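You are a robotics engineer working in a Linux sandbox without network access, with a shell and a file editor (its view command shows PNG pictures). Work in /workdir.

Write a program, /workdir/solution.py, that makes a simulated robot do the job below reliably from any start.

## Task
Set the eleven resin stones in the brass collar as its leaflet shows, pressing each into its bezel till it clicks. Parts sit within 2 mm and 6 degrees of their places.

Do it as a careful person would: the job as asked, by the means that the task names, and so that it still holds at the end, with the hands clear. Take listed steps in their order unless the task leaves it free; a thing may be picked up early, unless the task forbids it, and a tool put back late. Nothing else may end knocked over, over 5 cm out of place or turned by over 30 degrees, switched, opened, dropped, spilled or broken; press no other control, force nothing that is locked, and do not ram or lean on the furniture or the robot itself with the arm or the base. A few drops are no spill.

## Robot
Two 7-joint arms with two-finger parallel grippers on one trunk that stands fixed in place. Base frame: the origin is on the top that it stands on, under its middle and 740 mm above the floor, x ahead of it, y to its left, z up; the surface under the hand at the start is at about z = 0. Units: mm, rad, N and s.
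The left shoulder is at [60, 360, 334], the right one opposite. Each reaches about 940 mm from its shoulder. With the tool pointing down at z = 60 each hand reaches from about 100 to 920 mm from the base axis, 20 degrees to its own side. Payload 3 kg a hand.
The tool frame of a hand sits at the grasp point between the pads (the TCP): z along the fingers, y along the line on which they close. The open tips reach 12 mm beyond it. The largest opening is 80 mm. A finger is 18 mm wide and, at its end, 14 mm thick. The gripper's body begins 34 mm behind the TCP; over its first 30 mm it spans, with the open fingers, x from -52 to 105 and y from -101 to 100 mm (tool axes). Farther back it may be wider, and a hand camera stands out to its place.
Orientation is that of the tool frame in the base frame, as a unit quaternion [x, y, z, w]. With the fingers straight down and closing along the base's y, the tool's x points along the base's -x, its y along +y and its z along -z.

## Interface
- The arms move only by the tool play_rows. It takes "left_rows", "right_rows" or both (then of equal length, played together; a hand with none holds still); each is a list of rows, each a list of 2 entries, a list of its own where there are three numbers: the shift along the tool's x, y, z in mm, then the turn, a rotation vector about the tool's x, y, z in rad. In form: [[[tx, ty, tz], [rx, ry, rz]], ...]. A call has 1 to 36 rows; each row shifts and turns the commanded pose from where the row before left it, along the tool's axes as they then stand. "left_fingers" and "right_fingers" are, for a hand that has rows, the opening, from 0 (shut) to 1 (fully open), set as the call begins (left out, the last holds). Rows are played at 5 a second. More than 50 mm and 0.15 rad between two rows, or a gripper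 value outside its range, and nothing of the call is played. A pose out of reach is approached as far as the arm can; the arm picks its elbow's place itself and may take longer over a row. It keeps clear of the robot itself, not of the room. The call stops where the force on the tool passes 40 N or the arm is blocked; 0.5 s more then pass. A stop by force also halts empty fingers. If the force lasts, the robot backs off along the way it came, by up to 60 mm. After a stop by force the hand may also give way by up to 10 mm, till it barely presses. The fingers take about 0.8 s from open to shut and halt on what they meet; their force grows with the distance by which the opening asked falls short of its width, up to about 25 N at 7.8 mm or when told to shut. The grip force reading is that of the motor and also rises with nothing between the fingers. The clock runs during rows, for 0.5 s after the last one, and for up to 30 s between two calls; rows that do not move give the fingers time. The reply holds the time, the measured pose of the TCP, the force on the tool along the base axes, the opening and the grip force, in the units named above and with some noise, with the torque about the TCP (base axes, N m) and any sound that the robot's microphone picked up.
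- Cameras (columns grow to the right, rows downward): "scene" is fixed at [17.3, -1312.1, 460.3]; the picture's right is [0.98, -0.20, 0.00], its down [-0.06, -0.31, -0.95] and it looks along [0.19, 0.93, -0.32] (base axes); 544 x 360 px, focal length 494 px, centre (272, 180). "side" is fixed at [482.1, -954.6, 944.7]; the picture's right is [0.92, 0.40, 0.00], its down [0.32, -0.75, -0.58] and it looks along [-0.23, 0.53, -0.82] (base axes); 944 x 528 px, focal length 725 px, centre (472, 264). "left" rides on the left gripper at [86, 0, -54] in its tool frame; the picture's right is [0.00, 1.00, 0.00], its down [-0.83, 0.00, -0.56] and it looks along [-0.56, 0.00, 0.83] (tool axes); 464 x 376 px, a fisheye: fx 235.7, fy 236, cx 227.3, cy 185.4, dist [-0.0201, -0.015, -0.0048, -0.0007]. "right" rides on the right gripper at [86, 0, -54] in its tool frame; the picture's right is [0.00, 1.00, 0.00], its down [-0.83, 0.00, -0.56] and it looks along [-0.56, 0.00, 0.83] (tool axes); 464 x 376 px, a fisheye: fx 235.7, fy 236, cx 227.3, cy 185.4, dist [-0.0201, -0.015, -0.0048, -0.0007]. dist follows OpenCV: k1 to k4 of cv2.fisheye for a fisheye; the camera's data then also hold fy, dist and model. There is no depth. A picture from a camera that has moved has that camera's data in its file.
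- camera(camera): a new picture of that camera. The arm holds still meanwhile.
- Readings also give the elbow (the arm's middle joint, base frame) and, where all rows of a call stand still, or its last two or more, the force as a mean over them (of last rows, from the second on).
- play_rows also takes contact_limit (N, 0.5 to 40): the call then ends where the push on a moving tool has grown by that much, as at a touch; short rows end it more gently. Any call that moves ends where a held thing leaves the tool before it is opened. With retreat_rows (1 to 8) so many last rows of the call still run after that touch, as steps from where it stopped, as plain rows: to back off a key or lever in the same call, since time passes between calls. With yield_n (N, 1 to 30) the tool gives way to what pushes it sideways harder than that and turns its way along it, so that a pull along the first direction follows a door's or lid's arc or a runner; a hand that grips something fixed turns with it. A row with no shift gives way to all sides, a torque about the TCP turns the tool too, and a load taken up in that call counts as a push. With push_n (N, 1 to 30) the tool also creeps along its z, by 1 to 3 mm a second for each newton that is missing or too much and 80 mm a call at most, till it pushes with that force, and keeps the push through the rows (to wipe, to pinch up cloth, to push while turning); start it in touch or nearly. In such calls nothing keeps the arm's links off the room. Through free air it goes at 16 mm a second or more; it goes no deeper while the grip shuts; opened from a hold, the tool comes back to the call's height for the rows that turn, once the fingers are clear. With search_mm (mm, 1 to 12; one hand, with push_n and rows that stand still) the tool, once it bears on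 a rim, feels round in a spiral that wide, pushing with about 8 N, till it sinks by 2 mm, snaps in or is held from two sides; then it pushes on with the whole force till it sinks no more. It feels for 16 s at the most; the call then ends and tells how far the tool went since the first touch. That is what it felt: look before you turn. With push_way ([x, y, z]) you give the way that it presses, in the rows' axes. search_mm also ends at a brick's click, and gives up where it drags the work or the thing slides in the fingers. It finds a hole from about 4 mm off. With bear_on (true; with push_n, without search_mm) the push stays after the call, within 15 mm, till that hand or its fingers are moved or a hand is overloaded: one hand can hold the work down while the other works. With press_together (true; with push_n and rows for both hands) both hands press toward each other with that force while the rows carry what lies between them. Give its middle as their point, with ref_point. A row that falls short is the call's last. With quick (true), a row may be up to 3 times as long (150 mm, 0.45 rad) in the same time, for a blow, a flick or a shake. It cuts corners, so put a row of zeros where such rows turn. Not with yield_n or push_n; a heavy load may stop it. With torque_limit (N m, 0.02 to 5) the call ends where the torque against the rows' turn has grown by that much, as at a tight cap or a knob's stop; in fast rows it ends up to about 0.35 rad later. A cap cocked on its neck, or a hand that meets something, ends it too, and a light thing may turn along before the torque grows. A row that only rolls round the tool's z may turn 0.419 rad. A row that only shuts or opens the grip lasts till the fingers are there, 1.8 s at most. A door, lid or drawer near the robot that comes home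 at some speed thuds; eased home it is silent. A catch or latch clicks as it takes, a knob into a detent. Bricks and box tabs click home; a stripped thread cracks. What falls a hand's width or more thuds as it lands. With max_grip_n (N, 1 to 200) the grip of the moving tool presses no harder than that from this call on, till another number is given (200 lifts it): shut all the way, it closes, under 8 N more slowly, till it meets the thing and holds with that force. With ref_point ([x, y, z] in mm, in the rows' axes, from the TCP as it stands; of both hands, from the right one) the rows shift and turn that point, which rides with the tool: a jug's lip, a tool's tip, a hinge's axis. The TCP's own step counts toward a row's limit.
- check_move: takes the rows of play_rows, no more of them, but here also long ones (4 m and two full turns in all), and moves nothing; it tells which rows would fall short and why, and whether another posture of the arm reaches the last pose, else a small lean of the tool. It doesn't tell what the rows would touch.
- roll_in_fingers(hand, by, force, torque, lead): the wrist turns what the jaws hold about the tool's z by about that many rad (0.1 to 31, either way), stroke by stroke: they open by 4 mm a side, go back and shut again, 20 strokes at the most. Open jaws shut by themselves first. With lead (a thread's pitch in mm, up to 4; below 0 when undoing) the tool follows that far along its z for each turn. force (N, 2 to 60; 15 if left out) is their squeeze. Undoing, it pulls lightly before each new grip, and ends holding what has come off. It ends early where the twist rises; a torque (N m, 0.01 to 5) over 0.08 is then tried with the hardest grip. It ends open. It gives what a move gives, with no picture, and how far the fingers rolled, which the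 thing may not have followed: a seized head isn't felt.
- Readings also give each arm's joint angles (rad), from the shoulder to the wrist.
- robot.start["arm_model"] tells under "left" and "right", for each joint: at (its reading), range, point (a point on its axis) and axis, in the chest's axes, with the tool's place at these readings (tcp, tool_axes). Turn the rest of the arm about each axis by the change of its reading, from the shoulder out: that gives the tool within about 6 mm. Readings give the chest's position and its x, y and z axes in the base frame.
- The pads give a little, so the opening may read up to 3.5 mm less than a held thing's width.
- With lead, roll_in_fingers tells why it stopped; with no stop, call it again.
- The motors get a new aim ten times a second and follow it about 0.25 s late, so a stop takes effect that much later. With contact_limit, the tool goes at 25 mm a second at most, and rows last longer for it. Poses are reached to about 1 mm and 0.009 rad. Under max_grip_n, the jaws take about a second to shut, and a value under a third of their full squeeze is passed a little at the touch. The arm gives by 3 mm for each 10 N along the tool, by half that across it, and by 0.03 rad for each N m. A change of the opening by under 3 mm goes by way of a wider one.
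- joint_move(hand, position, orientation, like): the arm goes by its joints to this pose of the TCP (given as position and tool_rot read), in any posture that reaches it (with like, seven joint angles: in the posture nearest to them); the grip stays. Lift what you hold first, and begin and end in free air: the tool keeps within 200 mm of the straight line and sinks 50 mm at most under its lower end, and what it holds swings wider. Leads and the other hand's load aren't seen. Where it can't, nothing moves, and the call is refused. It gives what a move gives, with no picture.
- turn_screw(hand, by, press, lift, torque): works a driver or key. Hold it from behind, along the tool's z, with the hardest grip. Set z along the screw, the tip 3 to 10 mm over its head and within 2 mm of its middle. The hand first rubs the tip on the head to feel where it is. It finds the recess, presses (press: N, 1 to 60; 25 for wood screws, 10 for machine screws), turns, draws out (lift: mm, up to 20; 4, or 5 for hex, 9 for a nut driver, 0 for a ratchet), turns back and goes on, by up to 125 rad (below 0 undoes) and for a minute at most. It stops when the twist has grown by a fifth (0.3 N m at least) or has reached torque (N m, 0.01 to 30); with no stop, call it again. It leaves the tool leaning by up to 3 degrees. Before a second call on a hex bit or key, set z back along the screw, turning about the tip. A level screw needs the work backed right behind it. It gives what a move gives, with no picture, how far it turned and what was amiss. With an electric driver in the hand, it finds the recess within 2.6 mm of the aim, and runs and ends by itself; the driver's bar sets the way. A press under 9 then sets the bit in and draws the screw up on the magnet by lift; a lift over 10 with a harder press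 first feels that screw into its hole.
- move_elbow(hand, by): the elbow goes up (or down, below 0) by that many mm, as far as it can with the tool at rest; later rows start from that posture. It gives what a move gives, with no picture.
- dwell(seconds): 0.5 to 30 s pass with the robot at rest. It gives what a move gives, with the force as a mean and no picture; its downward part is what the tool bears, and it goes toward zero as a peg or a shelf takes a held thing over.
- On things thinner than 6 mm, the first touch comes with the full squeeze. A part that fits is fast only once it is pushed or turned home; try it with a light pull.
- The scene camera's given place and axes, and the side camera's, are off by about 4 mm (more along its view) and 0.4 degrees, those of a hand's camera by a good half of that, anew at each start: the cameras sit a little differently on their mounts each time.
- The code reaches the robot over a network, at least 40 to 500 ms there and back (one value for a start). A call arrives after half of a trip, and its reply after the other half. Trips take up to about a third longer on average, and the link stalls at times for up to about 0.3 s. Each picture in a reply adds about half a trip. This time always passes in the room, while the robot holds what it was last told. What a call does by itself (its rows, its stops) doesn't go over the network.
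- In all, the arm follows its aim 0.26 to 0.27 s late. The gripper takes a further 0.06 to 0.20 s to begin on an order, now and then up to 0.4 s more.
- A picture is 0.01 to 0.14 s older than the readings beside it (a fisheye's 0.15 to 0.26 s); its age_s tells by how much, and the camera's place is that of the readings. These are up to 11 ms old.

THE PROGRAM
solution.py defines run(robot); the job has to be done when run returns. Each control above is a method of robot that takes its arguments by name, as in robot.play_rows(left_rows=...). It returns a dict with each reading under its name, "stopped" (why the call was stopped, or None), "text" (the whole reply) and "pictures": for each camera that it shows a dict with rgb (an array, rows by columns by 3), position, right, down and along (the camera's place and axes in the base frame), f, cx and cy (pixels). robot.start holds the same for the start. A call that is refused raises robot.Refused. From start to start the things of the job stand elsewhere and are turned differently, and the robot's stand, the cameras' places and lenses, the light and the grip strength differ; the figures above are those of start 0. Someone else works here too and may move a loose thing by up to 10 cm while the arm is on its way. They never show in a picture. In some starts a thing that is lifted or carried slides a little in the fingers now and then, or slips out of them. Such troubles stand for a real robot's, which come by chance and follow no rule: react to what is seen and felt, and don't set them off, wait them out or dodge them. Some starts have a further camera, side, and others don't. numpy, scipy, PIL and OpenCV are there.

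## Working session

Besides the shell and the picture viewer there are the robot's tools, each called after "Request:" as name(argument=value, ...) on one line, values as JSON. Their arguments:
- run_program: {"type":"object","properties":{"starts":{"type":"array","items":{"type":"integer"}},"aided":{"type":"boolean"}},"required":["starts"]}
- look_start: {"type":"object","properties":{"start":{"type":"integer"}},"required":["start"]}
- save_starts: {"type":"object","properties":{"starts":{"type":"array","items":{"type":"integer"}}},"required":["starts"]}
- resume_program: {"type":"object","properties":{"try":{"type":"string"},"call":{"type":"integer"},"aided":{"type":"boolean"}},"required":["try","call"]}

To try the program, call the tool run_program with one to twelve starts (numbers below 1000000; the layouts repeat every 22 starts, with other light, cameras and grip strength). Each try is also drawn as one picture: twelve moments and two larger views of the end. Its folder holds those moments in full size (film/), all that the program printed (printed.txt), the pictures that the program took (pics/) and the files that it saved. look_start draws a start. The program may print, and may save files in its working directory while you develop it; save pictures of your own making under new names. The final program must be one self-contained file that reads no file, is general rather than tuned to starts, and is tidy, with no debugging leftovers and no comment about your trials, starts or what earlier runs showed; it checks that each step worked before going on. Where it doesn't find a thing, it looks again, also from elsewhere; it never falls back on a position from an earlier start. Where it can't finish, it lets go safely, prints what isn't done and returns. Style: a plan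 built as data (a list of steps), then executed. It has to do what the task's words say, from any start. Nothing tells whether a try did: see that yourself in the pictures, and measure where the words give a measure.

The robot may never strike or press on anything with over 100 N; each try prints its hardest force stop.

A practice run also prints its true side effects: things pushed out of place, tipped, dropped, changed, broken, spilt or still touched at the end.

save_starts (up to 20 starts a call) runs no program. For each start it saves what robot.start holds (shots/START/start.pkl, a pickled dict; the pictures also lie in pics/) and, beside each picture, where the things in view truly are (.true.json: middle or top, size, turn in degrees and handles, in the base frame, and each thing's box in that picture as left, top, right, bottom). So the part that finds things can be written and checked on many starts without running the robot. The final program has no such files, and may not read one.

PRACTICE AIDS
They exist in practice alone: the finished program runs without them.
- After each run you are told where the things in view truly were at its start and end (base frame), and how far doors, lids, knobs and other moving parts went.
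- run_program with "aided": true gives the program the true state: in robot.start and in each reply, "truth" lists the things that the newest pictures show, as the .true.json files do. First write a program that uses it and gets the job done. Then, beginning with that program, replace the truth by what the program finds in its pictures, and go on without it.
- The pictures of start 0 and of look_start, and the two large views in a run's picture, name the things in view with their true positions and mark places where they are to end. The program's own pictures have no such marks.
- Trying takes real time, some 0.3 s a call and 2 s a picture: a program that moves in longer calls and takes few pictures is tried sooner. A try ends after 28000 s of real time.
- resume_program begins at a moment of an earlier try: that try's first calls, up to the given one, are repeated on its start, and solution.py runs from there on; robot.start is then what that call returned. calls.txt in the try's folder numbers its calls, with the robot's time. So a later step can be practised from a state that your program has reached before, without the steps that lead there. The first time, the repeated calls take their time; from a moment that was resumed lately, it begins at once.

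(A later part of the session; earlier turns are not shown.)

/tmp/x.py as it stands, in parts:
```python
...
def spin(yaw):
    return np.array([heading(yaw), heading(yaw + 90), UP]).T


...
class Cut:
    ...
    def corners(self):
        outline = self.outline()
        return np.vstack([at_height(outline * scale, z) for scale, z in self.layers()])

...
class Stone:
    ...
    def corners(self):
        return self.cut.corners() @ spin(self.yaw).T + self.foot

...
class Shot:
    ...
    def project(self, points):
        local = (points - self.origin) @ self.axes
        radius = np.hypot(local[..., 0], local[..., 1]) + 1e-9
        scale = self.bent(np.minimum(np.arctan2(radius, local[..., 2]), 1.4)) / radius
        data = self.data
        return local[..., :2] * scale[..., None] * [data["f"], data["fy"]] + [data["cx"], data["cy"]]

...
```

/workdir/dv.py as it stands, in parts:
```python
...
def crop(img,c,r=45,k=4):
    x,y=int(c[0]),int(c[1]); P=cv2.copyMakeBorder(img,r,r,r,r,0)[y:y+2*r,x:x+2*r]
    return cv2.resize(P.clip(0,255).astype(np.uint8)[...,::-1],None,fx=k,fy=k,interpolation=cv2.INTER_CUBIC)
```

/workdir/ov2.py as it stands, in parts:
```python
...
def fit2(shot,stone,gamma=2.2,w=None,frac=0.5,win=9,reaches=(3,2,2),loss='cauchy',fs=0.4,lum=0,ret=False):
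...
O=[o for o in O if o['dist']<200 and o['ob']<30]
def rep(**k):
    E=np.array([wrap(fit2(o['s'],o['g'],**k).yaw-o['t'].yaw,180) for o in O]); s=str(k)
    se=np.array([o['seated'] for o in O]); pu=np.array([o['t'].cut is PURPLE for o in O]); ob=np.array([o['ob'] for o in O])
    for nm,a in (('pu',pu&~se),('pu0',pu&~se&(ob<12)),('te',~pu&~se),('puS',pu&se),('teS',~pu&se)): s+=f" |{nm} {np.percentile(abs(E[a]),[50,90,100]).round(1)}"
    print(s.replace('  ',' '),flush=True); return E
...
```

```bash
cd /workdir && cat src/e_job.py src/z_dev.py build.sh mkexp.sh ed.py
```

```text
# The job ------------------------------------------------------------------------------------

HIGH_VIEWS = [np.array([385.0, y, 300.0, 0.0, 25.0, 0.0]) for y in (-300, -450, -130, 20)]
UPRIGHT_ARM = [0.2, -0.3, 0.0, 2.4, 0.0, 1.4, 0.2]     # joint angles with the elbow on top
ABOVE_BEZEL = 7.0       # of a stone's foot over its seat, for the last look
IN_BEZEL = 2.2          # a foot nearer to the seat than this has passed the rim


@dataclass(frozen=True)
class Load:
    """A stone in the fingers."""
    cut: Cut
    grip: Grip
    foot: np.ndarray    # in the tool's frame
    turn: float         # the tool's yaw against the stone's

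    def at(self, pose):
        return Stone(self.cut, pose[:3] + axes_of(pose) @ self.foot, pose[3] - self.turn)

    def pose_for(self, foot, yaw):
        return placing(self.foot, foot, (yaw + self.turn, self.grip.pitch, 0))


class Job:
    def __init__(self, robot):
        self.arm = Arm(robot)
        self.board = None   # the collar as first measured; it has some play between the pins
        self.collar = None
        self.loose = []     # stones that lie about
        self.done = []      # bezels that hold their stone
        self.load = None
        self.lean = 0.0     # of the way by which the hand last went down

    # Knowing where things are

    def terrain(self, without=None, filled=None):
        stones = [stone for stone in self.loose if stone is not without]
        return Terrain(self.board, stones + [self.collar.seated(b) for b in filled or self.done])

    def observe(self):
        """Take a picture, bring the list of loose stones up to date, and return those seen."""
        shot = self.arm.shot()
        taken = [self.collar.seated(bezel) for bezel in self.done]
        taken += [self.load.at(self.arm.pose)] if self.load else []
        seen = find_stones(shot, self.board, taken)
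        missed = [fit_stone(shot, s, (4, 3, 2)) for s in self.loose if shot.faces(s) and not s.among(seen, 16)]
        seen += [stone for stone in missed if stone.match > 0.6]
        sure = [stone for stone in seen if shot.faces(stone)]
        kept = [stone for stone in self.loose if not shot.faces(stone) and not stone.among(sure, 16)]
        self.loose = sure + kept + [s for s in seen if not shot.faces(s) and not s.among(kept, 16)]
        dbg("saw", [f"{s.cut.name[:2]}{s.foot[:2]}{s.yaw:.0f}/{s.match:.2f}" for s in sure], "of", len(self.loose))  #DBG
        return seen

    def look_again(self, stone):
        near = [other for other in self.observe() if other.among([stone], 130)]
        if not near:
            raise Setback(f"the {stone.cut.name} stone is not where it was")
        found = min(near, key=lambda other: length(other.foot - stone.foot))
        period = stone.cut.period
        found.yaw = stone.yaw + (wrap(found.yaw - stone.yaw, period) if period else 0)
        self.loose = [found] + [other for other in self.loose if not other.among([found], 15)]
        dbg_stone("look", found)  #DBG
        return found

    def look_closely(self, stone):
        if not any(self.travel(pose) for pose in itertools.islice(viewpoints(stone.foot, self.terrain()), 6)):
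            raise Setback(f"there is no close view of the {stone.cut.name} stone")
        return self.look_again(stone)

    def view(self, x, y, height, yaw=0.0):
        """Bring the camera over a point of the collar's frame."""
        lens = self.board.to_base([x, y, height])
        return self.travel(placing(LENS, lens, (self.board.yaw + yaw, 25, 0)))

    def wanted(self, cut):
        return sum(bezel.cut is cut and bezel not in self.done for bezel in BEZELS)

    def candidates(self, cut):
        """The loose stones of that cut, no more than are wanted, the surest first."""
        stones = sorted((stone for stone in self.loose if stone.cut is cut), key=lambda stone: -stone.match)
        return stones[:self.wanted(cut)]

    def nearest(self, cut, point):
        if not self.candidates(cut):
            raise Setback(f"no {cut.name} stone is in sight")
        return min(self.candidates(cut), key=lambda stone: length(stone.foot - point))

    # Getting about

    def travel(self, end, opening=None, then=()):
        """Go to a pose above the work, if there is a way there and on to further poses."""
        corners = (self.load.at(end).corners() - end[:3]) @ axes_of(end) if self.load else None
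        routes = self.terrain().routes(self.arm.pose, end, max(self.arm.gap, opening or 0), corners)
        for route in itertools.islice(routes, 3):
            if self.arm.reaches(*route, *then):
                self.arm.go(*route, opening=opening)
                return True
        return False

    def approach(self, stone, options):
        """Hover over a stone by one of the options, till a last picture agrees with the plan.

        Returns the option, or None if none will do, and the stone as last seen.
        """
        for _ in range(4):
            for way in itertools.islice(options(stone), 15):
                if self.travel(way.descent(stone, self.board)[0], way.opening(stone), way.work(stone)):
                    break
            else:
                return None, stone
            planned, stone = stone, self.look_again(stone)
            if length(stone.foot - planned.foot) < 4 and way.fits(stone, self.terrain(stone), way.least_margin):
                dbg("WAY", way)  #DBG
                self.lean = way.lean
                return way, stone
        raise Setback(f"no two pictures of the {stone.cut.name} stone agree")

    def rise(self):
        """Lift the fingertips to the height at which the hand travels."""
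        pose = self.arm.pose
        lowest = carried(np.vstack(fingers(self.arm.gap)), pose[None])[..., 2].min()
        height = self.board.origin[2] + CARRY_HEIGHT - lowest
        if height > 3:
            self.arm.go(moved(pose, height * slant(pose, self.lean)), step=12)

    # Handling a stone

    def pick(self, stone, grip):
        arm, pose = self.arm, grip.pose(stone)
        arm.go(grip.raised(stone, 14))
        arm.settle(grip.raised(stone, 14), 1.0)
        if arm.feel(moved(pose, 0.5 * UP), limit=5, step=2.0) and arm.pose[2] > pose[2] + 2:
            raise Setback(f"the fingers met something beside the {stone.cut.name} stone")
        arm.settle(pose, 1.0)
        arm.set_fingers(0)
        self.loose.remove(stone)
        if not -5 < arm.gap - stone.cut.width(grip.turn) < 2.5:
            raise Setback(f"the fingers shut to {arm.gap:.0f} mm on the {stone.cut.name} stone")
        foot = (stone.foot - arm.pose[:3]) @ axes_of(arm.pose) * [1, 0, 1]
        turn = grip.turn + (0 if stone.cut.sides else wrap(arm.pose[3] - pose[3]))
        self.load = Load(stone.cut, grip, foot, turn)
        self.rise()
        self.check_load()

    def check_load(self):
        if self.arm.gap < 8:
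            raise Setback(f"the {self.load.cut.name} stone slipped out of the fingers")

    def let_go(self, play):
        self.arm.set_fingers(max(self.arm.gap, self.load.cut.width(self.load.turn)) + 2 * play)
        self.load = None
        self.rise()

    def put_down(self, suits=lambda place: True):
        """Lay the stone in the fingers on a free place of the mat, and return that place."""
        arm, load = self.arm, self.load
        places = resting_places(load.at(arm.pose), load.grip, self.terrain())
        for place in itertools.islice(filter(suits, places), 12):
            if self.travel(load.grip.descent(place, self.board)[0], then=load.grip.work(place)):
                self.observe()
                if load.grip.fits(place, self.terrain(), 2):
                    break
        else:
            raise Setback(f"there is no place for the {load.cut.name} stone")
        self.check_load()
        self.lean = load.grip.lean
        arm.go(load.grip.raised(place, 10), step=15)
        arm.feel(load.pose_for(place.foot - 1.5 * UP, place.yaw), limit=3, step=1.0)
        self.let_go(load.grip.play)
        return place

    def drag(self, stone, drag):
        """Slide a stone over the mat, and return the place where it should end."""
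        arm, pose = self.arm, drag.pose(stone)
        arm.go(drag.raised(stone, 9), moved(pose, 3.5 * UP), step=12)
        arm.settle(moved(pose, 3.5 * UP))
        if not arm.feel(moved(pose, -6 * UP), limit=2, step=0.5):
            raise Setback(f"the fingertip missed the {stone.cut.name} stone")
        arm.slide(drag.shift, force=6.0)
        self.rise()
        return replace(stone, foot=stone.foot + drag.shift)

    def grips_for(self, stone, bezel, margins=(4, 2)):
        """The grips that lead into that bezel, once the earlier ones are filled."""
        terrain = self.terrain(stone, filled=BEZELS[:BEZELS.index(bezel)])
        return direct_grips(stone, self.collar.seated(bezel), terrain, margins)

    def shift(self, stone, bezel):
        """Carry a stone to a handier place or, where no grip reaches it, drag it."""
        grip, stone = self.approach(stone, lambda stone: rough_grips(stone, self.terrain(stone)))
        if grip:
            self.pick(stone, grip)
            return self.look_again(self.put_down(lambda place: any(self.grips_for(place, bezel, (4,)))))
        drag, stone = self.approach(stone, lambda stone: drags(stone, self.terrain(stone)))
        if not drag:
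            raise Setback(f"the {stone.cut.name} stone lies out of the hand's reach")
        return self.look_again(self.drag(stone, drag))

    def make_handy(self, stone, bezel):
        if not any(self.grips_for(stone, bezel, (4,))):
            stone = self.look_closely(stone)
        for _ in range(6):
            if any(self.grips_for(stone, bezel)):
                return stone
            stone = self.shift(stone, bezel)
        raise Setback(f"the {stone.cut.name} stone does not come within reach")

    def take(self, bezel):
        """Pick up a stone for that bezel."""
        stone = self.nearest(bezel.cut, self.collar.seated(bezel).foot)
        for _ in range(3):
            grip, stone = self.approach(self.make_handy(stone, bezel), lambda stone: self.grips_for(stone, bezel))
            if grip:
                return self.pick(stone, grip)
            stone = self.shift(stone, bezel)
        raise Setback(f"there is no grip on the {bezel} stone")

    def over(self, bezel, height, turn=0.0):
        """The pose that holds the stone that far above its seat."""
        target = self.collar.seated(bezel)
        return self.load.pose_for(target.foot + height * UP, target.yaw + turn)

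    def line_up(self, bezel):
        """Hold the stone just over its bezel, and measure both in the same picture."""
        arm, load = self.arm, self.load
        arm.go(self.over(bezel, ABOVE_BEZEL + 1), step=10)
        self.check_load()
        shot = arm.shot()
        collar, _, agreeing = fit_collar([shot], self.collar, (4, 2, 2))
        dbg("collar", collar.origin, collar.yaw, agreeing)  #DBG
        if agreeing > 40:
            self.collar = collar
        expected = load.at(arm.pose)
        seen = fit_stone(shot, expected, (6, 4, 2, 2), slide=heading(arm.pose[3]))
        dbg("held", (seen.foot - expected.foot) @ spin(arm.pose[3]), seen.match)  #DBG
        dbg_stone("expected", expected); dbg_stone("seen", seen)  #DBG
        if seen.match < 0.3:
            raise Setback(f"the {load.cut.name} stone sits askew in the fingers")
        self.load = replace(load, foot=(seen.foot - arm.pose[:3]) @ axes_of(arm.pose))

    def insert(self, bezel):
        """Lower the stone into its bezel and push; True once it has clicked."""
        arm, clicks = self.arm, self.arm.clicks

        def height():
            return arm.pose[2] - self.over(bezel, 0)[2]

        arm.settle(self.over(bezel, 5), 0.55)
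        arm.feel(self.over(bezel, -1.5), limit=4, step=0.6)
        dbg("touch", (arm.pose - self.over(bezel, 0))[:3], arm.clicks - clicks)  #DBG
        for radius in (2.5, 4):
            if arm.clicks == clicks and height() > IN_BEZEL:
                arm.play([REST] * 3, search_mm=radius, **arm.pushing(14))
                dbg("searched", (arm.pose - self.over(bezel, 0))[:3], arm.clicks - clicks)  #DBG
        self.check_load()
        if arm.clicks == clicks and height() > IN_BEZEL + 0.7:
            raise Setback(f"the {bezel} stone does not go into its bezel")
        for turn in (0, 4, -8, 12, -16) if bezel.cut.period else (0,):
            if arm.clicks == clicks:
                arm.twist(turn, force=12.0)
                dbg("twisted", turn, (arm.pose - self.over(bezel, 0))[:4], arm.clicks - clicks)  #DBG
        if arm.clicks == clicks and bezel.cut.period:
            arm.twist(8, force=3.0)
        return arm.clicks > clicks

    def press(self, bezel):
        """Press the stone with the shut fingertips; True if it clicked."""
        arm, clicks = self.arm, self.arm.clicks
        top = self.collar.seated(bezel).foot + bezel.cut.height * UP
        above, below = (placing([-PAD, 0, TIP], top + rise * UP, (*arm.pose[3:5], 0)) for rise in (7, -5))
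        arm.set_fingers(0)
        arm.go(above, step=10)
        arm.settle(above)
        arm.feel(below, limit=18, step=0.5)
        dbg("pressed", arm.pose[2] - below[2] - 5, arm.clicks - clicks)  #DBG
        self.rise()
        return arm.clicks > clicks

    # The steps of the plan

    def make_room(self):
        x, y, _ = self.arm.reading["left_position"]
        self.arm.park_left(np.array([x, y + 30, 400.0]), np.array([570.0, 260.0, 420.0]))
        self.arm.go_by_joints(HIGH_VIEWS[0], UPRIGHT_ARM)

    def find_collar(self):
        for pose in HIGH_VIEWS:
            self.arm.go(pose, opening=FULL_OPENING)
            shot = self.arm.shot()
            rough = spot_collar(shot)
            if rough:
                collar, _, agreeing = fit_collar([shot], rough, (4, 3, 2))
                if agreeing > 40:
                    self.board = self.collar = collar
                    return
        raise Setback("the collar is not in sight")

    def feel_board(self):
        """Touch the board inside the collar to learn its height."""
        arm, spot = self.arm, self.board.to_base(NECK)
        hover, above, below = (placing([-PAD, 0, TIP], spot + rise * UP, (self.board.yaw, 25, 0))
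                               for rise in (40, 6, -6))
        if not self.travel(hover, opening=0):
            raise Setback("the board is out of reach")
        arm.go(above, step=12)
        touched = arm.feel(below, limit=2.5, step=0.6)
        offset = arm.pose[2] - below[2] - 6
        dbg("board", offset)  #DBG
        self.rise()
        if not touched or abs(offset) > 4.5:
            raise Setback("the board is not at the height expected")
        self.board = self.collar = replace(self.board, origin=self.board.origin + offset * UP)

    def calibrate(self):
        """Measure the collar and the camera's mount together, from several sides."""
        self.arm.set_fingers(FULL_OPENING)
        views = ((9, -45, 175, 60), (-11, 0, 175, 0), (9, 45, 175, -60), (10, 170, 290, 0), (10, -170, 290, 0))
        shots = [self.arm.shot() for view in views if self.view(*view)]
        if len(shots) < 3:
            raise Setback("there are too few views of the collar")
        collar, mount, agreeing = fit_collar(shots, self.collar, (7, 5, 3, 2), self.arm.mount)
        dbg("calibrated", collar.origin, collar.yaw, agreeing); dbg("mount", *mount)  #DBG
        if agreeing < 60:
            raise Setback("the pictures of the collar do not agree")
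        self.board, self.collar, self.arm.mount = collar, collar, mount

    def survey(self):
        """Look over the bench until all the stones that are still to be set are known."""
        def missing():
            return [cut.name for cut in CUTS if len(self.candidates(cut)) < self.wanted(cut)]

        views = [(10, -170, 290), (0, 0, 290), (10, 170, 290)]
        further = [(x, y, 230) for x in (70, -50) for y in (260, 130, 0, -130, -260)]
        for view in views + further:
            if (view in views or missing()) and self.view(*view):
                self.observe()
        if missing():
            raise Setback("stones not in sight: " + ", ".join(missing()))

    def lay_out(self, cut):
        bezel = [bezel for bezel in BEZELS if bezel.cut is cut][-1]
        for known in self.candidates(cut):
            self.make_handy(self.nearest(cut, known.foot), bezel)

    def set_stone(self, bezel):
        self.take(bezel)
        target, load = self.collar.seated(bezel), self.load
        setting = setting_grip(target, self.terrain(), load.grip.pitch)
        if setting:
            self.load = replace(load, grip=replace(load.grip, turn=setting.turn),
                                turn=load.turn - load.grip.turn + setting.turn)
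        if not setting or not self.travel(setting.descent(target, self.board)[0]):
            raise Setback(f"there is no way to the {bezel} bezel")
        self.lean = setting.lean
        self.line_up(bezel)
        clicked = self.insert(bezel)
        self.let_go(setting.play)
        if not clicked and not self.press(bezel):
            raise Setback(f"the {bezel} stone did not click")
        self.done.append(bezel)
        dbg("SET", bezel)  #DBG

    def inspect(self):
        """Check in a picture that every bezel holds its stone."""
        if not self.view(10, 0, 190):
            raise Setback("there is no view of the collar")
        shot = self.arm.shot()
        self.collar = fit_collar([shot], self.collar, (3, 2))[0]
        for bezel in BEZELS:
            target = self.collar.seated(bezel)
            seen = fit_stone(shot, target)
            dbg("inspect", bezel, seen.foot - target.foot, seen.yaw - target.yaw, seen.match)  #DBG
            if seen.match < 0.3 or length(seen.foot - target.foot) > 3:
                raise Setback(f"the {bezel} stone does not show in its bezel")

    def withdraw(self):
        if not self.travel(HIGH_VIEWS[0]):
            self.arm.go(moved(self.arm.pose, 60 * UP))

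    # After a setback

    def empty_hand(self):
        if self.load and self.arm.gap < 8:
            self.load = None
        if not self.load:
            self.arm.set_fingers(self.arm.gap + 4)
        self.rise()
        if self.load:
            self.put_down()

    def recover(self):
        if self.board:
            self.empty_hand()
            self.survey()


@dataclass(frozen=True)
class Step:
    name: str
    action: object
    arguments: tuple = ()
    attempts: int = 4
    needed: bool = True


PLAN = [
    Step("make room for the right arm", Job.make_room),
    Step("find the collar", Job.find_collar),
    Step("feel the board", Job.feel_board, needed=False),
    Step("measure the collar", Job.calibrate),
    Step("find the stones", Job.survey, attempts=2, needed=False),
    *[Step(f"lay out the {cut.name} stones", Job.lay_out, (cut,), needed=False) for cut in CUTS],
    *[Step(f"set the {bezel} stone", Job.set_stone, (bezel,), attempts=7) for bezel in BEZELS],
    Step("check the collar", Job.inspect, attempts=2),
]


def succeeds(job, name, action, *arguments):
    try:
        action(job, *arguments)
        return True
    except (Setback, job.arm.robot.Refused) as setback:
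        print(f"{name}: {setback}")
        dbg("SETBACK", setback)  #DBG
        return False


def carry_out(job, step):
    for _ in range(step.attempts):
        dbg("=====", step.name, _)  #DBG
        if succeeds(job, step.name, step.action, *step.arguments):
            return True
        any(succeeds(job, "recover", Job.recover) or not job.load for _ in range(3))
    return not step.needed


def run(robot):
    job = Job(robot)
    left = list(itertools.dropwhile(lambda step: carry_out(job, step), PLAN))
    if job.board:
        succeeds(job, "withdraw", Job.withdraw)
    print("Not done: " + "; ".join(step.name for step in left) if left else "All eleven stones are set.")


# ---- development harness
import pickle as _pickle, re as _re, time as _time, traceback as _tb
_LOG = []; _PICS = []; _TRUTH = {}
np.set_printoptions(suppress=True, linewidth=200, precision=1)
def dbg(*a):
    _LOG.append(" ".join(f"{x:.2f}" if isinstance(x, float) else str(x) for x in a))
def dbg_stone(tag, s):
    T = [t for t in _TRUTH.get("now") or [] if t["name"].endswith("stone") and s.cut.name in t["name"]]
    if T:
        t = min(T, key=lambda t: length(np.array(t["centre"]) - s.foot))
        dy = wrap(s.yaw - t["yaw"] - (90 if s.cut.name in ("teal", "purple", "green") else 0), s.cut.period) if s.cut.period else 0.0
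        dbg(tag, s.cut.name, s.foot, "minus truth", s.foot - t["centre"] + [0, 0, 6], float(dy), s.match)
    else: dbg(tag, s.cut.name, s.foot, float(s.yaw), s.match)
class _Proxy:
    def __init__(s, robot):
        s.r = robot; s.start = robot.start; s.Refused = robot.Refused; s.n = 0; s.last = dict(robot.start)
    def __getattr__(s, name):
        def call(**kw):
            s.n += 1
            try: r = getattr(s.r, name)(**kw)
            except s.r.Refused as e:
                _LOG.append(f"  #{s.n} {name} REFUSED {e}"); raise
            k = {a.replace("right_", ""): (len(v) if a.endswith("rows") else round(v, 2) if isinstance(v, float) else v) for a, v in kw.items() if a not in ("push_way", "position", "orientation", "like", "hand")}
            t = " ".join(f"{a}={v}" for a, v in k.items())
            if name == "camera":
                p = dict(r["pictures"][kw["camera"]]); p.update(tcp=s.last["right_position"], quat=s.last["right_tool_rot"], gap=s.last["right_finger_gap"], truth=r.get("truth"), call=s.n)
                _PICS.append(p); _LOG.append(f"  #{s.n} picture {len(_PICS) - 1}"); _TRUTH["now"] = r.get("truth")
            elif name == "check_move":
                if "fall short" in r["text"]: _LOG.append(f"  #{s.n} check {r['text'][:200]}")
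            else:
                s.last.update(r)
                extra = [l[:130] for l in r["text"].split("\n") if not _re.match(r"(left_|right_|chest|clock|right joints|left joints|stops so far|hardest press)", l)]
                _LOG.append(f"  #{s.n} {t} t{r['clock']:.0f} {pose_of(r['right_position'], r['right_tool_rot'])} F{np.array(r.get('right_mean force', r['right_wrist_force']))} g{r['right_finger_gap']} q3 {r['right_joint angles'][2]:.1f} {' | '.join(extra)}")
            return r
        return call
_run = run
def run(robot):
    t0 = _time.time()
    try: _run(_Proxy(robot))
    except Exception:
        _LOG.append(_tb.format_exc()); print(_tb.format_exc()[-600:])
    finally:
        _LOG.append(f"real time {_time.time() - t0:.0f}")
        open("log.txt", "w").write("\n".join(_LOG) + "\n"); _pickle.dump(_PICS, open("pics.pkl", "wb"))
#!/bin/bash
cd /workdir
if [ "$1" = final ]; then cat src/[a-e]_*.py | grep -v '#DBG' > solution.py; else cat src/[a-e]_*.py src/z_dev.py > solution.py; fi
python -c "import solution" && wc -l solution.py
#!/bin/bash
cd /workdir; cat src/[a-e]_*.py exp2.py src/z_dev.py > solution.py; python -c "import solution"
def sub(f,a,b):
    f='/workdir/src/'+f; s=open(f).read(); assert s.count(a)==1,(f,s.count(a),a); open(f,'w').write(s.replace(a,b))
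def between(f,a,b,new):
    f='/workdir/src/'+f; s=open(f).read(); i=s.index(a); j=s.index(b,i) if b else len(s); open(f,'w').write(s[:i]+new+s[j:])
```

```bash
cd /workdir && cat ov.py ov2.py dv.py sm.py; ls /tmp/*.pkl; cat /tmp/v4.py
```

```text
exec(open('dv.py').read())
D=pickle.load(open('/tmp/ovals.pkl','rb')); rng=np.random.default_rng(0); O=[]
for d,k,name,foot,yaw,p,m in D:
    s=shot(p,m); cut=TEAL if name=='teal' else PURPLE; t=Stone(cut,foot,yaw); v=s.origin-foot
    for a in ('shares','hue','saturation','free'): pass
    del s.shares,s.hue,s.saturation
    O.append(dict(d=d,k=k,s=s,t=t,ob=np.degrees(np.arctan2(length(v[:2]),v[2])),dist=length(v),seated=foot[2]>20,g=Stone(cut,foot+[*rng.uniform(-1,1,2),0],yaw+rng.uniform(-6,6))))
def report(f,tag=''):
    E=np.array([(wrap((r:=f(o)).yaw-o['t'].yaw,180),r.match) for o in O]); e=E[:,0]
    ob=np.array([o['ob'] for o in O]); dist=np.array([o['dist'] for o in O]); se=np.array([o['seated'] for o in O]); pu=np.array([o['t'].cut is PURPLE for o in O])
    print(tag)
    for nm,a in (('pu mat',pu&~se),('te mat',~pu&~se),('pu seat',pu&se),('te seat',~pu&se)):
        s=nm
        for dn,dd in (('near',dist<200),('far',dist>=200)):
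            for lo,hi in ((0,12),(12,24),(24,45)):
                m=a&dd&(ob>=lo)&(ob<hi)
                if m.sum(): s+=f" |{dn}{lo} n{m.sum()} {np.percentile(abs(e[m]),[50,90,100]).round(1)}"
        print(s.replace('  ',' '),flush=True)
    return E
if sys.argv[1:]==['1']: report(lambda o:fit_stone(o['s'],o['g']))
import sys; A=sys.argv[1:]; sys.argv=['x']
exec(open('ov.py').read())
def fit2(shot,stone,gamma=2.2,w=None,frac=0.5,win=9,reaches=(3,2,2),loss='cauchy',fs=0.4,lum=0,ret=False):
    corners=stone.cut.corners()
    c0=shot.project(stone.foot+[0,0,6]).astype(int); lo=np.maximum(c0-60,0)
    rgb=shot.rgb[lo[1]:c0[1]+60,lo[0]:c0[0]+60]
    lin=(rgb/255)**gamma
    wt=np.array(stone.cut.tint if w is None else np.array(w)*(1 if stone.cut is PURPLE else -1),np.float32)
    tint=lin@wt; share=(rgb@np.array(stone.cut.tint,np.float32))/(rgb.sum(2)+15)
    def changed(c): return Stone(stone.cut,stone.foot+[*c[:2],0],stone.yaw+c[2])
    def pixels_at(c):
        t=changed(c); return shot.project(corners@spin(t.yaw).T+t.foot)-lo
    def misses(c):
        gaps=((weights@pixels_at(c)-edges)*normals).sum(1)+c[3]
        return np.r_[gaps[sharp],c*[0.01,0.01,0.02,0.1]]
    c=np.zeros(4)
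    for reach in reaches:
        weights,normals=silhouette(pixels_at(c))
        expected=weights@pixels_at(c)+c[3]*normals
        sh,steps=shot.profiles(share,expected,normals,reach+4.5)
        values=shot.profiles(tint,expected,normals,reach+4.5)[0]
        fall=-gaussian_filter1d(sh,3,axis=1,order=1)[:,18:-18]
        st=fall.argmax(1)+18
        window=np.take_along_axis(values,st[:,None]+np.arange(-win,win+1),axis=1)
        first,last=window[:,:3].mean(1),window[:,-3:].mean(1)
        s=(window-last[:,None])/(first-last+1e-9)[:,None]
        s=np.clip(s,0,1) if frac==0.5 else np.clip(s/(2*frac),0,1)
        edges=expected+(steps[st]+(s.sum(1)-window.shape[1]/2)*0.25)[:,None]*normals
        sharp=fall.max(1)>0.004
        c=least_squares(misses,c,loss=loss,f_scale=fs).x
    r=replace(changed(c),match=(np.abs(misses(c)[:-4])<0.8).sum()/len(sharp))
    return (r,edges+lo) if ret else r
O=[o for o in O if o['dist']<200 and o['ob']<30]
def rep(**k):
    E=np.array([wrap(fit2(o['s'],o['g'],**k).yaw-o['t'].yaw,180) for o in O]); s=str(k)
    se=np.array([o['seated'] for o in O]); pu=np.array([o['t'].cut is PURPLE for o in O]); ob=np.array([o['ob'] for o in O])
    for nm,a in (('pu',pu&~se),('pu0',pu&~se&(ob<12)),('te',~pu&~se),('puS',pu&se),('teS',~pu&se)): s+=f" |{nm} {np.percentile(abs(E[a]),[50,90,100]).round(1)}"
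    print(s.replace('  ',' '),flush=True); return E
if A==['1']:
    rep(gamma=1.0); rep(); rep(frac=0.25); rep(win=13); rep(fs=1.0)
if A==['2']:
    rep(w=(0.33,-0.55,0.22)); rep(gamma=1.5); rep(gamma=1.0,frac=0.25); rep(gamma=1.0,fs=1.0); rep(win=6)
import pickle,glob,time,sys,collections,re
exec(open('src/a_parts.py').read()+open('src/b_vision.py').read())
from montage import montage
np.set_printoptions(suppress=True,linewidth=200,precision=2)
def load(d):
    pics=pickle.load(open(d+'/pics.pkl','rb')); log=open(d+'/log.txt').read()
    return pics,log
def nums(s): return [float(x) for x in re.findall(r'-?\d+\.?\d*',s)]
def mount_of(log):
    m=re.search(r'^mount (.*)',log,re.M)
    return np.array(nums(m.group(1))) if m else np.zeros(6)
def shot(p,m=np.zeros(6)): return Shot(p,pose_of(p['tcp'],p['quat']),p['gap'],m)
def held_pics(log):
    L=log.split('\n'); return [int(L[i-1].split()[-1]) for i,l in enumerate(L) if l.startswith('collar ')]
def crop(img,c,r=45,k=4):
    x,y=int(c[0]),int(c[1]); P=cv2.copyMakeBorder(img,r,r,r,r,0)[y:y+2*r,x:x+2*r]
    return cv2.resize(P.clip(0,255).astype(np.uint8)[...,::-1],None,fx=k,fy=k,interpolation=cv2.INTER_CUBIC)
import sys,glob,re
for d in sorted(sum((glob.glob('runs/'+a+'_*') for a in sys.argv[1:]),[])):
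    try: L=open(d+'/log.txt').read().split('\n')
    except OSError: print(d,'no log'); continue
    c=lambda p:sum(l.startswith(p) for l in L)
    print(d[5:],'set',c('SET '),'search',c('searched'),'twist',c('twisted'),'press',c('pressed'),'drag',c('WAY Drag'),'grips',c('WAY Grip'),'refused',sum(' check ' in l for l in L),'maxq3',max(abs(float(x)) for x in re.findall(r'q3 (\S+)','\n'.join(L))),L[-2])
    step=''
    for i,l in enumerate(L):
        if l.startswith('====='): step=l[6:]
        if l.startswith('SETBACK') or l.startswith('Traceback'): print('    line',i+1,step,'::',l[8:200])
/tmp/ovals.pkl
import sys; sys.argv=['x']
__name__='b'
exec(open('bench.py').read())
D=[]
for d,k,s,col,p in items(['016','013','021','023']):
    if p['gap']<8: continue
    for t in truth_stones(p,col):
        if t.cut.period==180 and t.tilt<2 and s.faces(t) and length(t.foot-p['tcp'])>30 and (t.foot[2]<3 or 22<t.foot[2]<26):
            px=s.project(t.foot+[0,0,6]); x,y=px.astype(int)
            D.append((d[5:],k,t.cut.name,t.foot,t.yaw,{a:v for a,v in p.items() if a!='truth'},mount_of(open(d+'/log.txt').read())))
print(len(D)); pickle.dump(D,open('/tmp/ovals.pkl','wb'))
```

```bash
cd /workdir && export OMP_NUM_THREADS=1 && sed -i 's/def fit2(shot,stone,gamma=2.2,/def fit2(shot,stone,z0=0,gamma=2.2,/; s/    corners=stone.cut.corners()$/    corners=stone.cut.corners(); corners[:,2]=np.maximum(corners[:,2],z0)/' ov2.py && cat >> ov2.py <<'E'
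if A==['3']:
    for z0 in (0,4,8): rep(z0=z0,w=(0.33,-0.55,0.22),win=11)
if A==['4']:
    for z0 in (2,6,7): rep(z0=z0,w=(0.33,-0.55,0.22),win=11)
E
(python ov2.py 3 & python ov2.py 4; wait)
```

```text
{'z0': 0, 'w': (0.33, -0.55, 0.22), 'win': 11} |pu [1.4 5. 9.4] |pu0 [1.4 3.2 4.9] |te [ 1.  4.5 11.3] |puS [1. 4.9 6.1] |teS [1.7 3.1 6.6]
{'z0': 2, 'w': (0.33, -0.55, 0.22), 'win': 11} |pu [ 1.1 4.1 10.4] |pu0 [1.1 2.4 4.1] |te [0.8 3.4 9. ] |puS [1.4 3.4 4.5] |teS [1.3 3.1 6.7]
{'z0': 4, 'w': (0.33, -0.55, 0.22), 'win': 11} |pu [1. 3.3 9.1] |pu0 [0.6 2. 2.6] |te [0.6 2.5 6.1] |puS [1.2 2.9 3.5] |teS [1.2 3.6 8.1]
{'z0': 6, 'w': (0.33, -0.55, 0.22), 'win': 11} |pu [ 0.8 3.7 10.4] |pu0 [0.6 1.4 1.9] |te [0.6 1.7 3.3] |puS [0.6 3. 6. ] |teS [ 1.2 8.7 11.6]
{'z0': 7, 'w': (0.33, -0.55, 0.22), 'win': 11} |pu [ 0.9 4.2 11.6] |pu0 [0.6 1.3 1.9] |te [0.6 1.3 1.9] |puS [0.6 5.3 7. ] |teS [ 1.2 3.8 11. ]
{'z0': 8, 'w': (0.33, -0.55, 0.22), 'win': 11} |pu [ 1.1 5.1 12.6] |pu0 [0.6 1.6 2.1] |te [0.5 1.2 1.9] |puS [0.8 6.1 8.1] |teS [ 1.  2.9 10.3]
```

```bash
cd /workdir && export OMP_NUM_THREADS=1 && cat >> ov2.py <<'E'
if A==['5']:
    K=dict(z0=7,w=(0.33,-0.55,0.22),win=11)
    E=rep(**K); T=[]
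    for i in np.argsort(-abs(E))[:24]:
        o=O[i]; s=o['s']; r,e=fit2(s,o['g'],ret=True,**K); c=s.project(o['t'].foot+[0,0,6]); im=crop(s.rgb,c,26,5).copy()
        off=np.array([int(c[0]),int(c[1])])-26
        for q in e: cv2.circle(im,tuple(((q-off+0.5)*5).astype(int)),1,(255,255,255),-1)
        cs=o['t'].cut.corners(); cs[:,2]=np.maximum(cs[:,2],7)
        h=cv2.convexHull(((s.project(cs@spin(o['t'].yaw).T+o['t'].foot)-off+0.5)*5).astype(np.int32)); cv2.polylines(im,[h],True,(0,255,0),1)
        cv2.putText(im,f"{o['d']} {o['k']} e{E[i]:.0f} ob{o['ob']:.0f} d{o['dist']:.0f} m{r.match:.2f}",(2,12),0,0.42,(0,255,255),1); T.append(im)
    cv2.imwrite('v/ov5.png',np.vstack([np.hstack(T[k:k+6]) for k in range(0,24,6)]))
E
python ov2.py 5
```

```text
{'z0': 7, 'w': (0.33, -0.55, 0.22), 'win': 11} |pu [ 0.9 4.2 11.6] |pu0 [0.6 1.3 1.9] |te [0.6 1.3 1.9] |puS [0.6 5.3 7. ] |teS [ 1.2 3.8 11. ]
```

View /workdir/v/ov5.png

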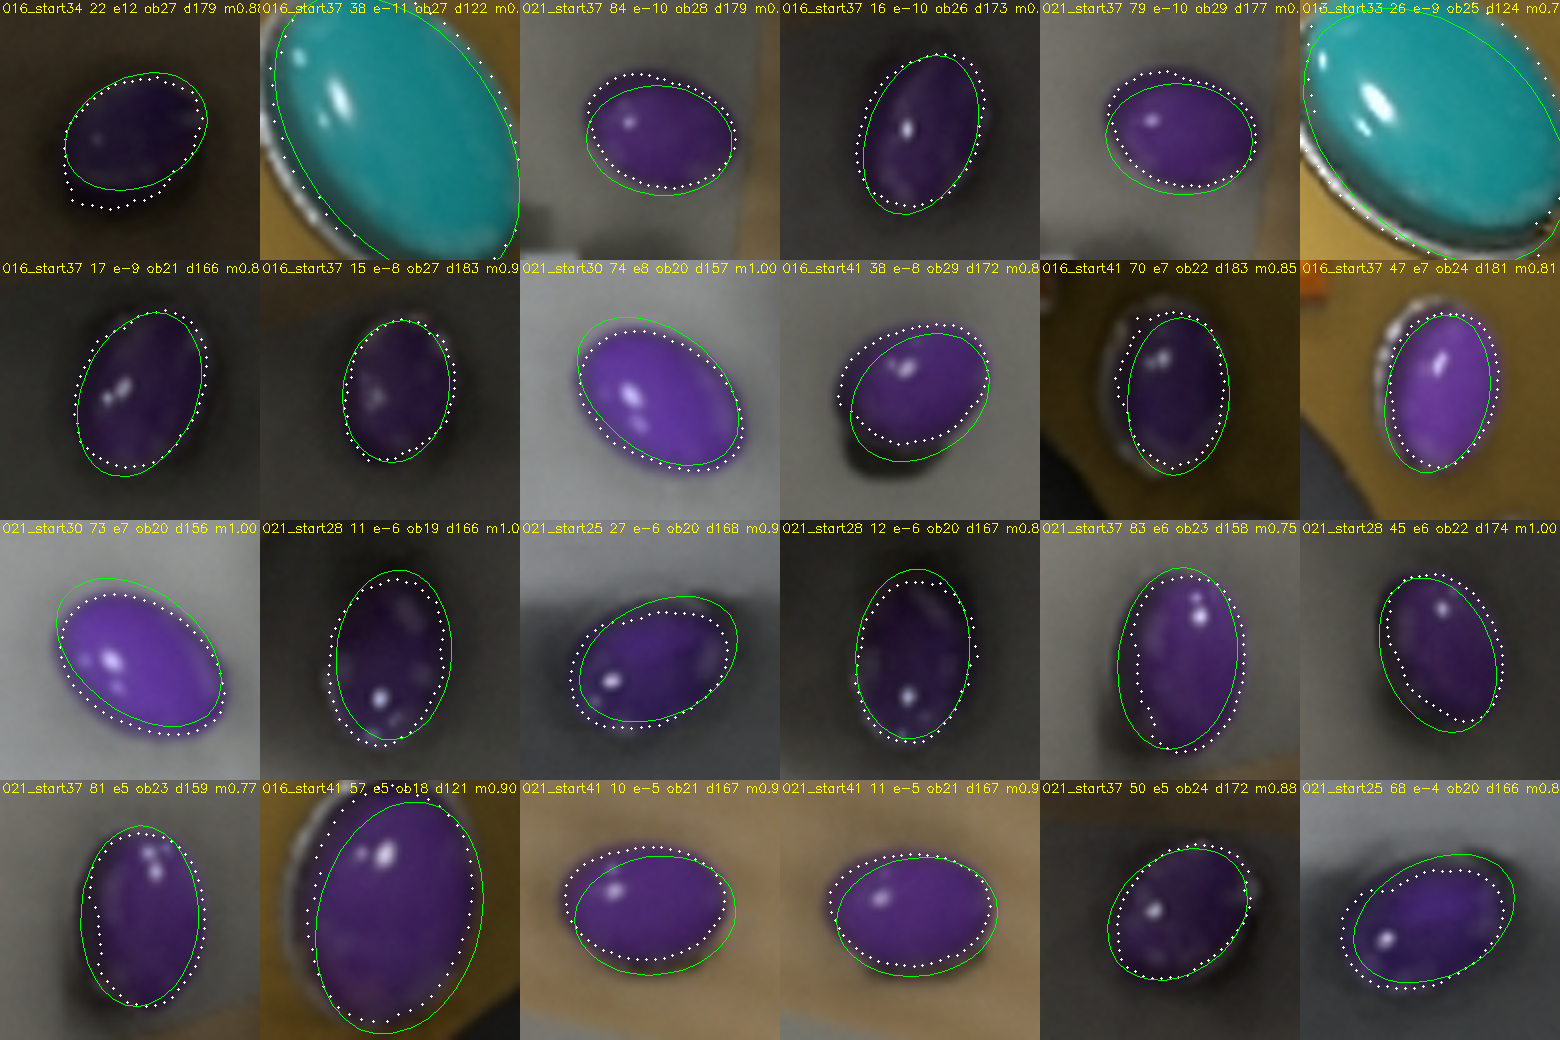

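```bash
cd /workdir && cat hb.py he.py exp2.py; ls runs | tail -40; ls v | tail -20
```

```text
exec(open('dv.py').read())
def held_items(pat=('021',)):
    out=[]
    for d in sorted(sum((glob.glob('runs/'+a+'_*') for a in pat),[])):
        pics,log=load(d); m=mount_of(log); g=0
        for l in log.split('\n'):
            if l.startswith('HELD'):
                _,tag,name,k,x,y,z,turn=l.split(); p=pics[int(k)]; cut=[c for c in CUTS if c.name==name][0]
                g+=tag=='lift'
                if p['gap']<8: continue
                pose=pose_of(p['tcp'],p['quat']); exp=Stone(cut,pose[:3]+axes_of(pose)@np.array([x,y,z],float),pose[3]-float(turn))
                T=[t for t in p['truth'] if t['name'].endswith('stone') and name in t['name'] and length(np.array(t['centre'])-exp.foot)<25]
                if not T: continue
                t=T[0]; out.append(dict(d=d[-2:],g=g,tag=tag,k=int(k),p=p,m=m,pose=pose,exp=exp,rel=wrap(t['yaw']+90-pose[3],180),err=wrap(t['yaw']+90-exp.yaw,180),tilt=t['tilt'],off=(np.array(t['centre'])-[0,0,6]-exp.foot)@spin(pose[3])))
    return out
if __name__=='__main__':
    H=held_items(); G=collections.defaultdict(list)
    for h in H: G[h['d'],h['g']].append(h)
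    for k,v in G.items(): print(k,v[0]['exp'].cut.name[:2],'rel',np.round([h['rel'] for h in v]).astype(int),'tilt',[h['tilt'] for h in v],'gap',v[0]['p']['gap'],v[-1]['p']['gap'],'off',np.round(v[0]['off'],0),np.round(v[-1]['off'],0))
    rows=[]
    for k in (('25',1),('28',2),('30',1),('34',6),('37',3),('41',2)):
        r=[]
        for h in G[k]:
            c=crop(h['p']['rgb']*1.3,shot(h['p'],h['m']).project(h['exp'].foot+[0,0,6]),38,3).copy(); cv2.putText(c,f"{h['d']} {h['tag']} {h['rel']:.0f}",(3,14),0,0.5,(0,255,255),1); r.append(c)
        if r: rows.append(np.hstack(r+[r[0]*0]*(6-len(r))))
    cv2.imwrite('v/a.png',np.vstack(rows))
import sys
__name__='b'; exec(open('hb.py').read())
def fit_held(shot,stone,mode='grad',far=0.4,near=0.7,sig=2.5,reaches=(6,3,1.5,1.5),lat=0.02,log=False,ret=False):
    corners=stone.cut.corners(); ch=int(np.argmin(stone.cut.tint)); img=shot.rgb[...,ch]
    if log: img=np.log(img+20)*60
    def changed(c): return Stone(stone.cut,stone.foot+spin(stone.yaw)@[c[0],c[1],0],stone.yaw+c[2])
    def pixels_at(c):
        t=changed(c); return shot.project(corners@spin(t.yaw).T+t.foot)
    def misses(c):
        gaps=((weights@pixels_at(c)-edges)*normals).sum(1)+c[3]
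        return np.r_[gaps[sharp],c*[0.01,lat,0.01,0.1]]
    c=np.zeros(4)
    for reach in reaches:
        weights,normals=silhouette(pixels_at(c),96)
        keep=(normals[:,1]<-far)|(normals[:,1]>near); weights,normals=weights[keep],normals[keep]
        expected=weights@pixels_at(c)+c[3]*normals
        values,steps=shot.profiles(img,expected,normals,reach+2.5)
        rise=gaussian_filter1d(values,sig,axis=1,order=1)[:,10:-10]
        st=rise.argmax(1)+10
        if mode=='grad': off=steps[st]
        else: off=steps[st]+half_level(np.take_along_axis(values,st[:,None]+np.arange(-9,10),axis=1))[0]
        edges=expected+off[:,None]*normals; sharp=rise.max(1)>1.0
        c=least_squares(misses,c,loss='cauchy',f_scale=0.4).x
    r=replace(changed(c),match=(np.abs(misses(c)[:-4])<0.6).sum()/len(sharp))
    return (r,edges[sharp],c) if ret else r
H=held_items()
for h in H: h['s']=shot(h['p'],h['m'])
def ev(show=False,**k):
    R=collections.defaultdict(list)
    for h in H:
        st=replace(h['exp'],yaw=h['pose'][3]); r=fit_held(h['s'],st,**k); e=wrap(r.yaw-h['pose'][3]-h['rel'],180)
        R[h['tag']].append((e,r.match)); 
        if show and h['tag'] in('mat','high','other') and abs(e)>2.5: print(h['d'],h['g'],h['tag'],h['k'],round(e,1),round(r.match,2))
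    s=''
    for t in ('mat','high','other','turned','lift','neck'):
        v=np.array(R[t]); s+=f" | {t} {np.mean(v[:,0]):.1f} {np.percentile(abs(v[:,0]),[50,90,100]).round(1)} m{np.median(v[:,1]):.2f}"
    print(k,s,flush=True)
if sys.argv[1:]==['1']:
    ev(); ev(mode='half'); ev(log=True); ev(far=0.6,near=0.8); ev(lat=1.0); ev(sig=4)


def run(robot):
    job = Job(robot); arm = job.arm
    for step in PLAN[:5]:
        carry_out(job, step)
    for bezel, off in ((BEZELS[3], 8), (BEZELS[4], -7), (BEZELS[0], 6.5)):
        def truth(tag):
            heard = arm.reading.get("heard"); arm.reading["heard"] = None
            F, M = arm.reading["right_wrist_force"], arm.reading["right_wrist_torque"]
            arm.shot(); T = _TRUTH["now"]; tg = job.collar.seated(bezel).foot
            s = [t for t in T if t["name"].endswith("stone") and length(np.array(t["centre"]) - tg) < 14]
            c = [t for t in T if "brass" in t["name"]]
            dbg("EXP", bezel, tag, len(_PICS) - 1, "yaw", arm.pose[3], heard, F, M, arm.gap, [(t["centre"], t["yaw"], t["tilt"]) for t in s + c])
            return wrap(s[0]["yaw"] - c[0]["yaw"], 180) if s and c else 0.0
        try:
            job.take(bezel)
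            target, load = job.collar.seated(bezel), job.load
            setting = setting_grip(target, job.terrain(), load.grip.pitch)
            job.load = replace(load, grip=replace(load.grip, turn=setting.turn), turn=load.turn - load.grip.turn + setting.turn + off)
            job.travel(setting.descent(target, job.board)[0]); job.lean = 0.0
            try: job.line_up(bezel)
            except Setback: pass
            arm.settle(job.over(bezel, 5), 0.55)
            arm.feel(job.over(bezel, -1.5), limit=1.5, step=0.3); dbg("EXP height", arm.pose[2] - job.over(bezel, 0)[2]); truth("touch")
            for f in (2, 3, 4, 6, 9, 12):
                c = arm.clicks
                arm.twist(0, f); dbg("EXP push", f, arm.pose[2] - job.over(bezel, 0)[2], arm.clicks - c)
                if arm.clicks > c: break
            truth("pushed")
            grip_pose = arm.pose
            job.let_go(1.5); job.done.append(bezel); err = truth("released")
            arm.set_fingers(80)
            for yaw in (0, 50, -50):
                for h in (130, 170):
                    if job.view(bezel.x, bezel.y, h, yaw): truth(f"view{yaw}/{h}")
            job.travel(moved(grip_pose, 25 * UP), opening=bezel.cut.b * 2 + 4)
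            arm.go(moved(grip_pose, 5 * UP)); arm.settle(moved(grip_pose, 1.0 * UP)); arm.set_fingers(0); truth("regrip")
            for k in range(3):
                arm.twist(-err / 2, 8.0); truth("twist")
            arm.set_fingers(bezel.cut.b * 2 + 3); truth("open")
            job.rise(); truth("up")
            if job.press(bezel): dbg("EXP clicked again")
            truth("pressed")
        except Setback as e:
            print(e); succeeds(job, "recover", Job.recover)
005_start1
006_start1
007_start1
008_start1
009_start1
010_start1
011_start100
011_start101
011_start102
011_start103
011_start104
011_start105
011_start106
011_start107
011_start113
011_start114
011_start116
011_start118
012_start28
013_start33
014_start33
015_start33
016_start25
016_start28
016_start30
016_start34
016_start37
016_start41
017_start28
018_start34
019_start34
020_start34
021_start25
021_start28
021_start30
021_start34
021_start37
021_start41
022_start37
023_start28
a.png
b.png
ov5.png
right.png
scene.png
side.png
```

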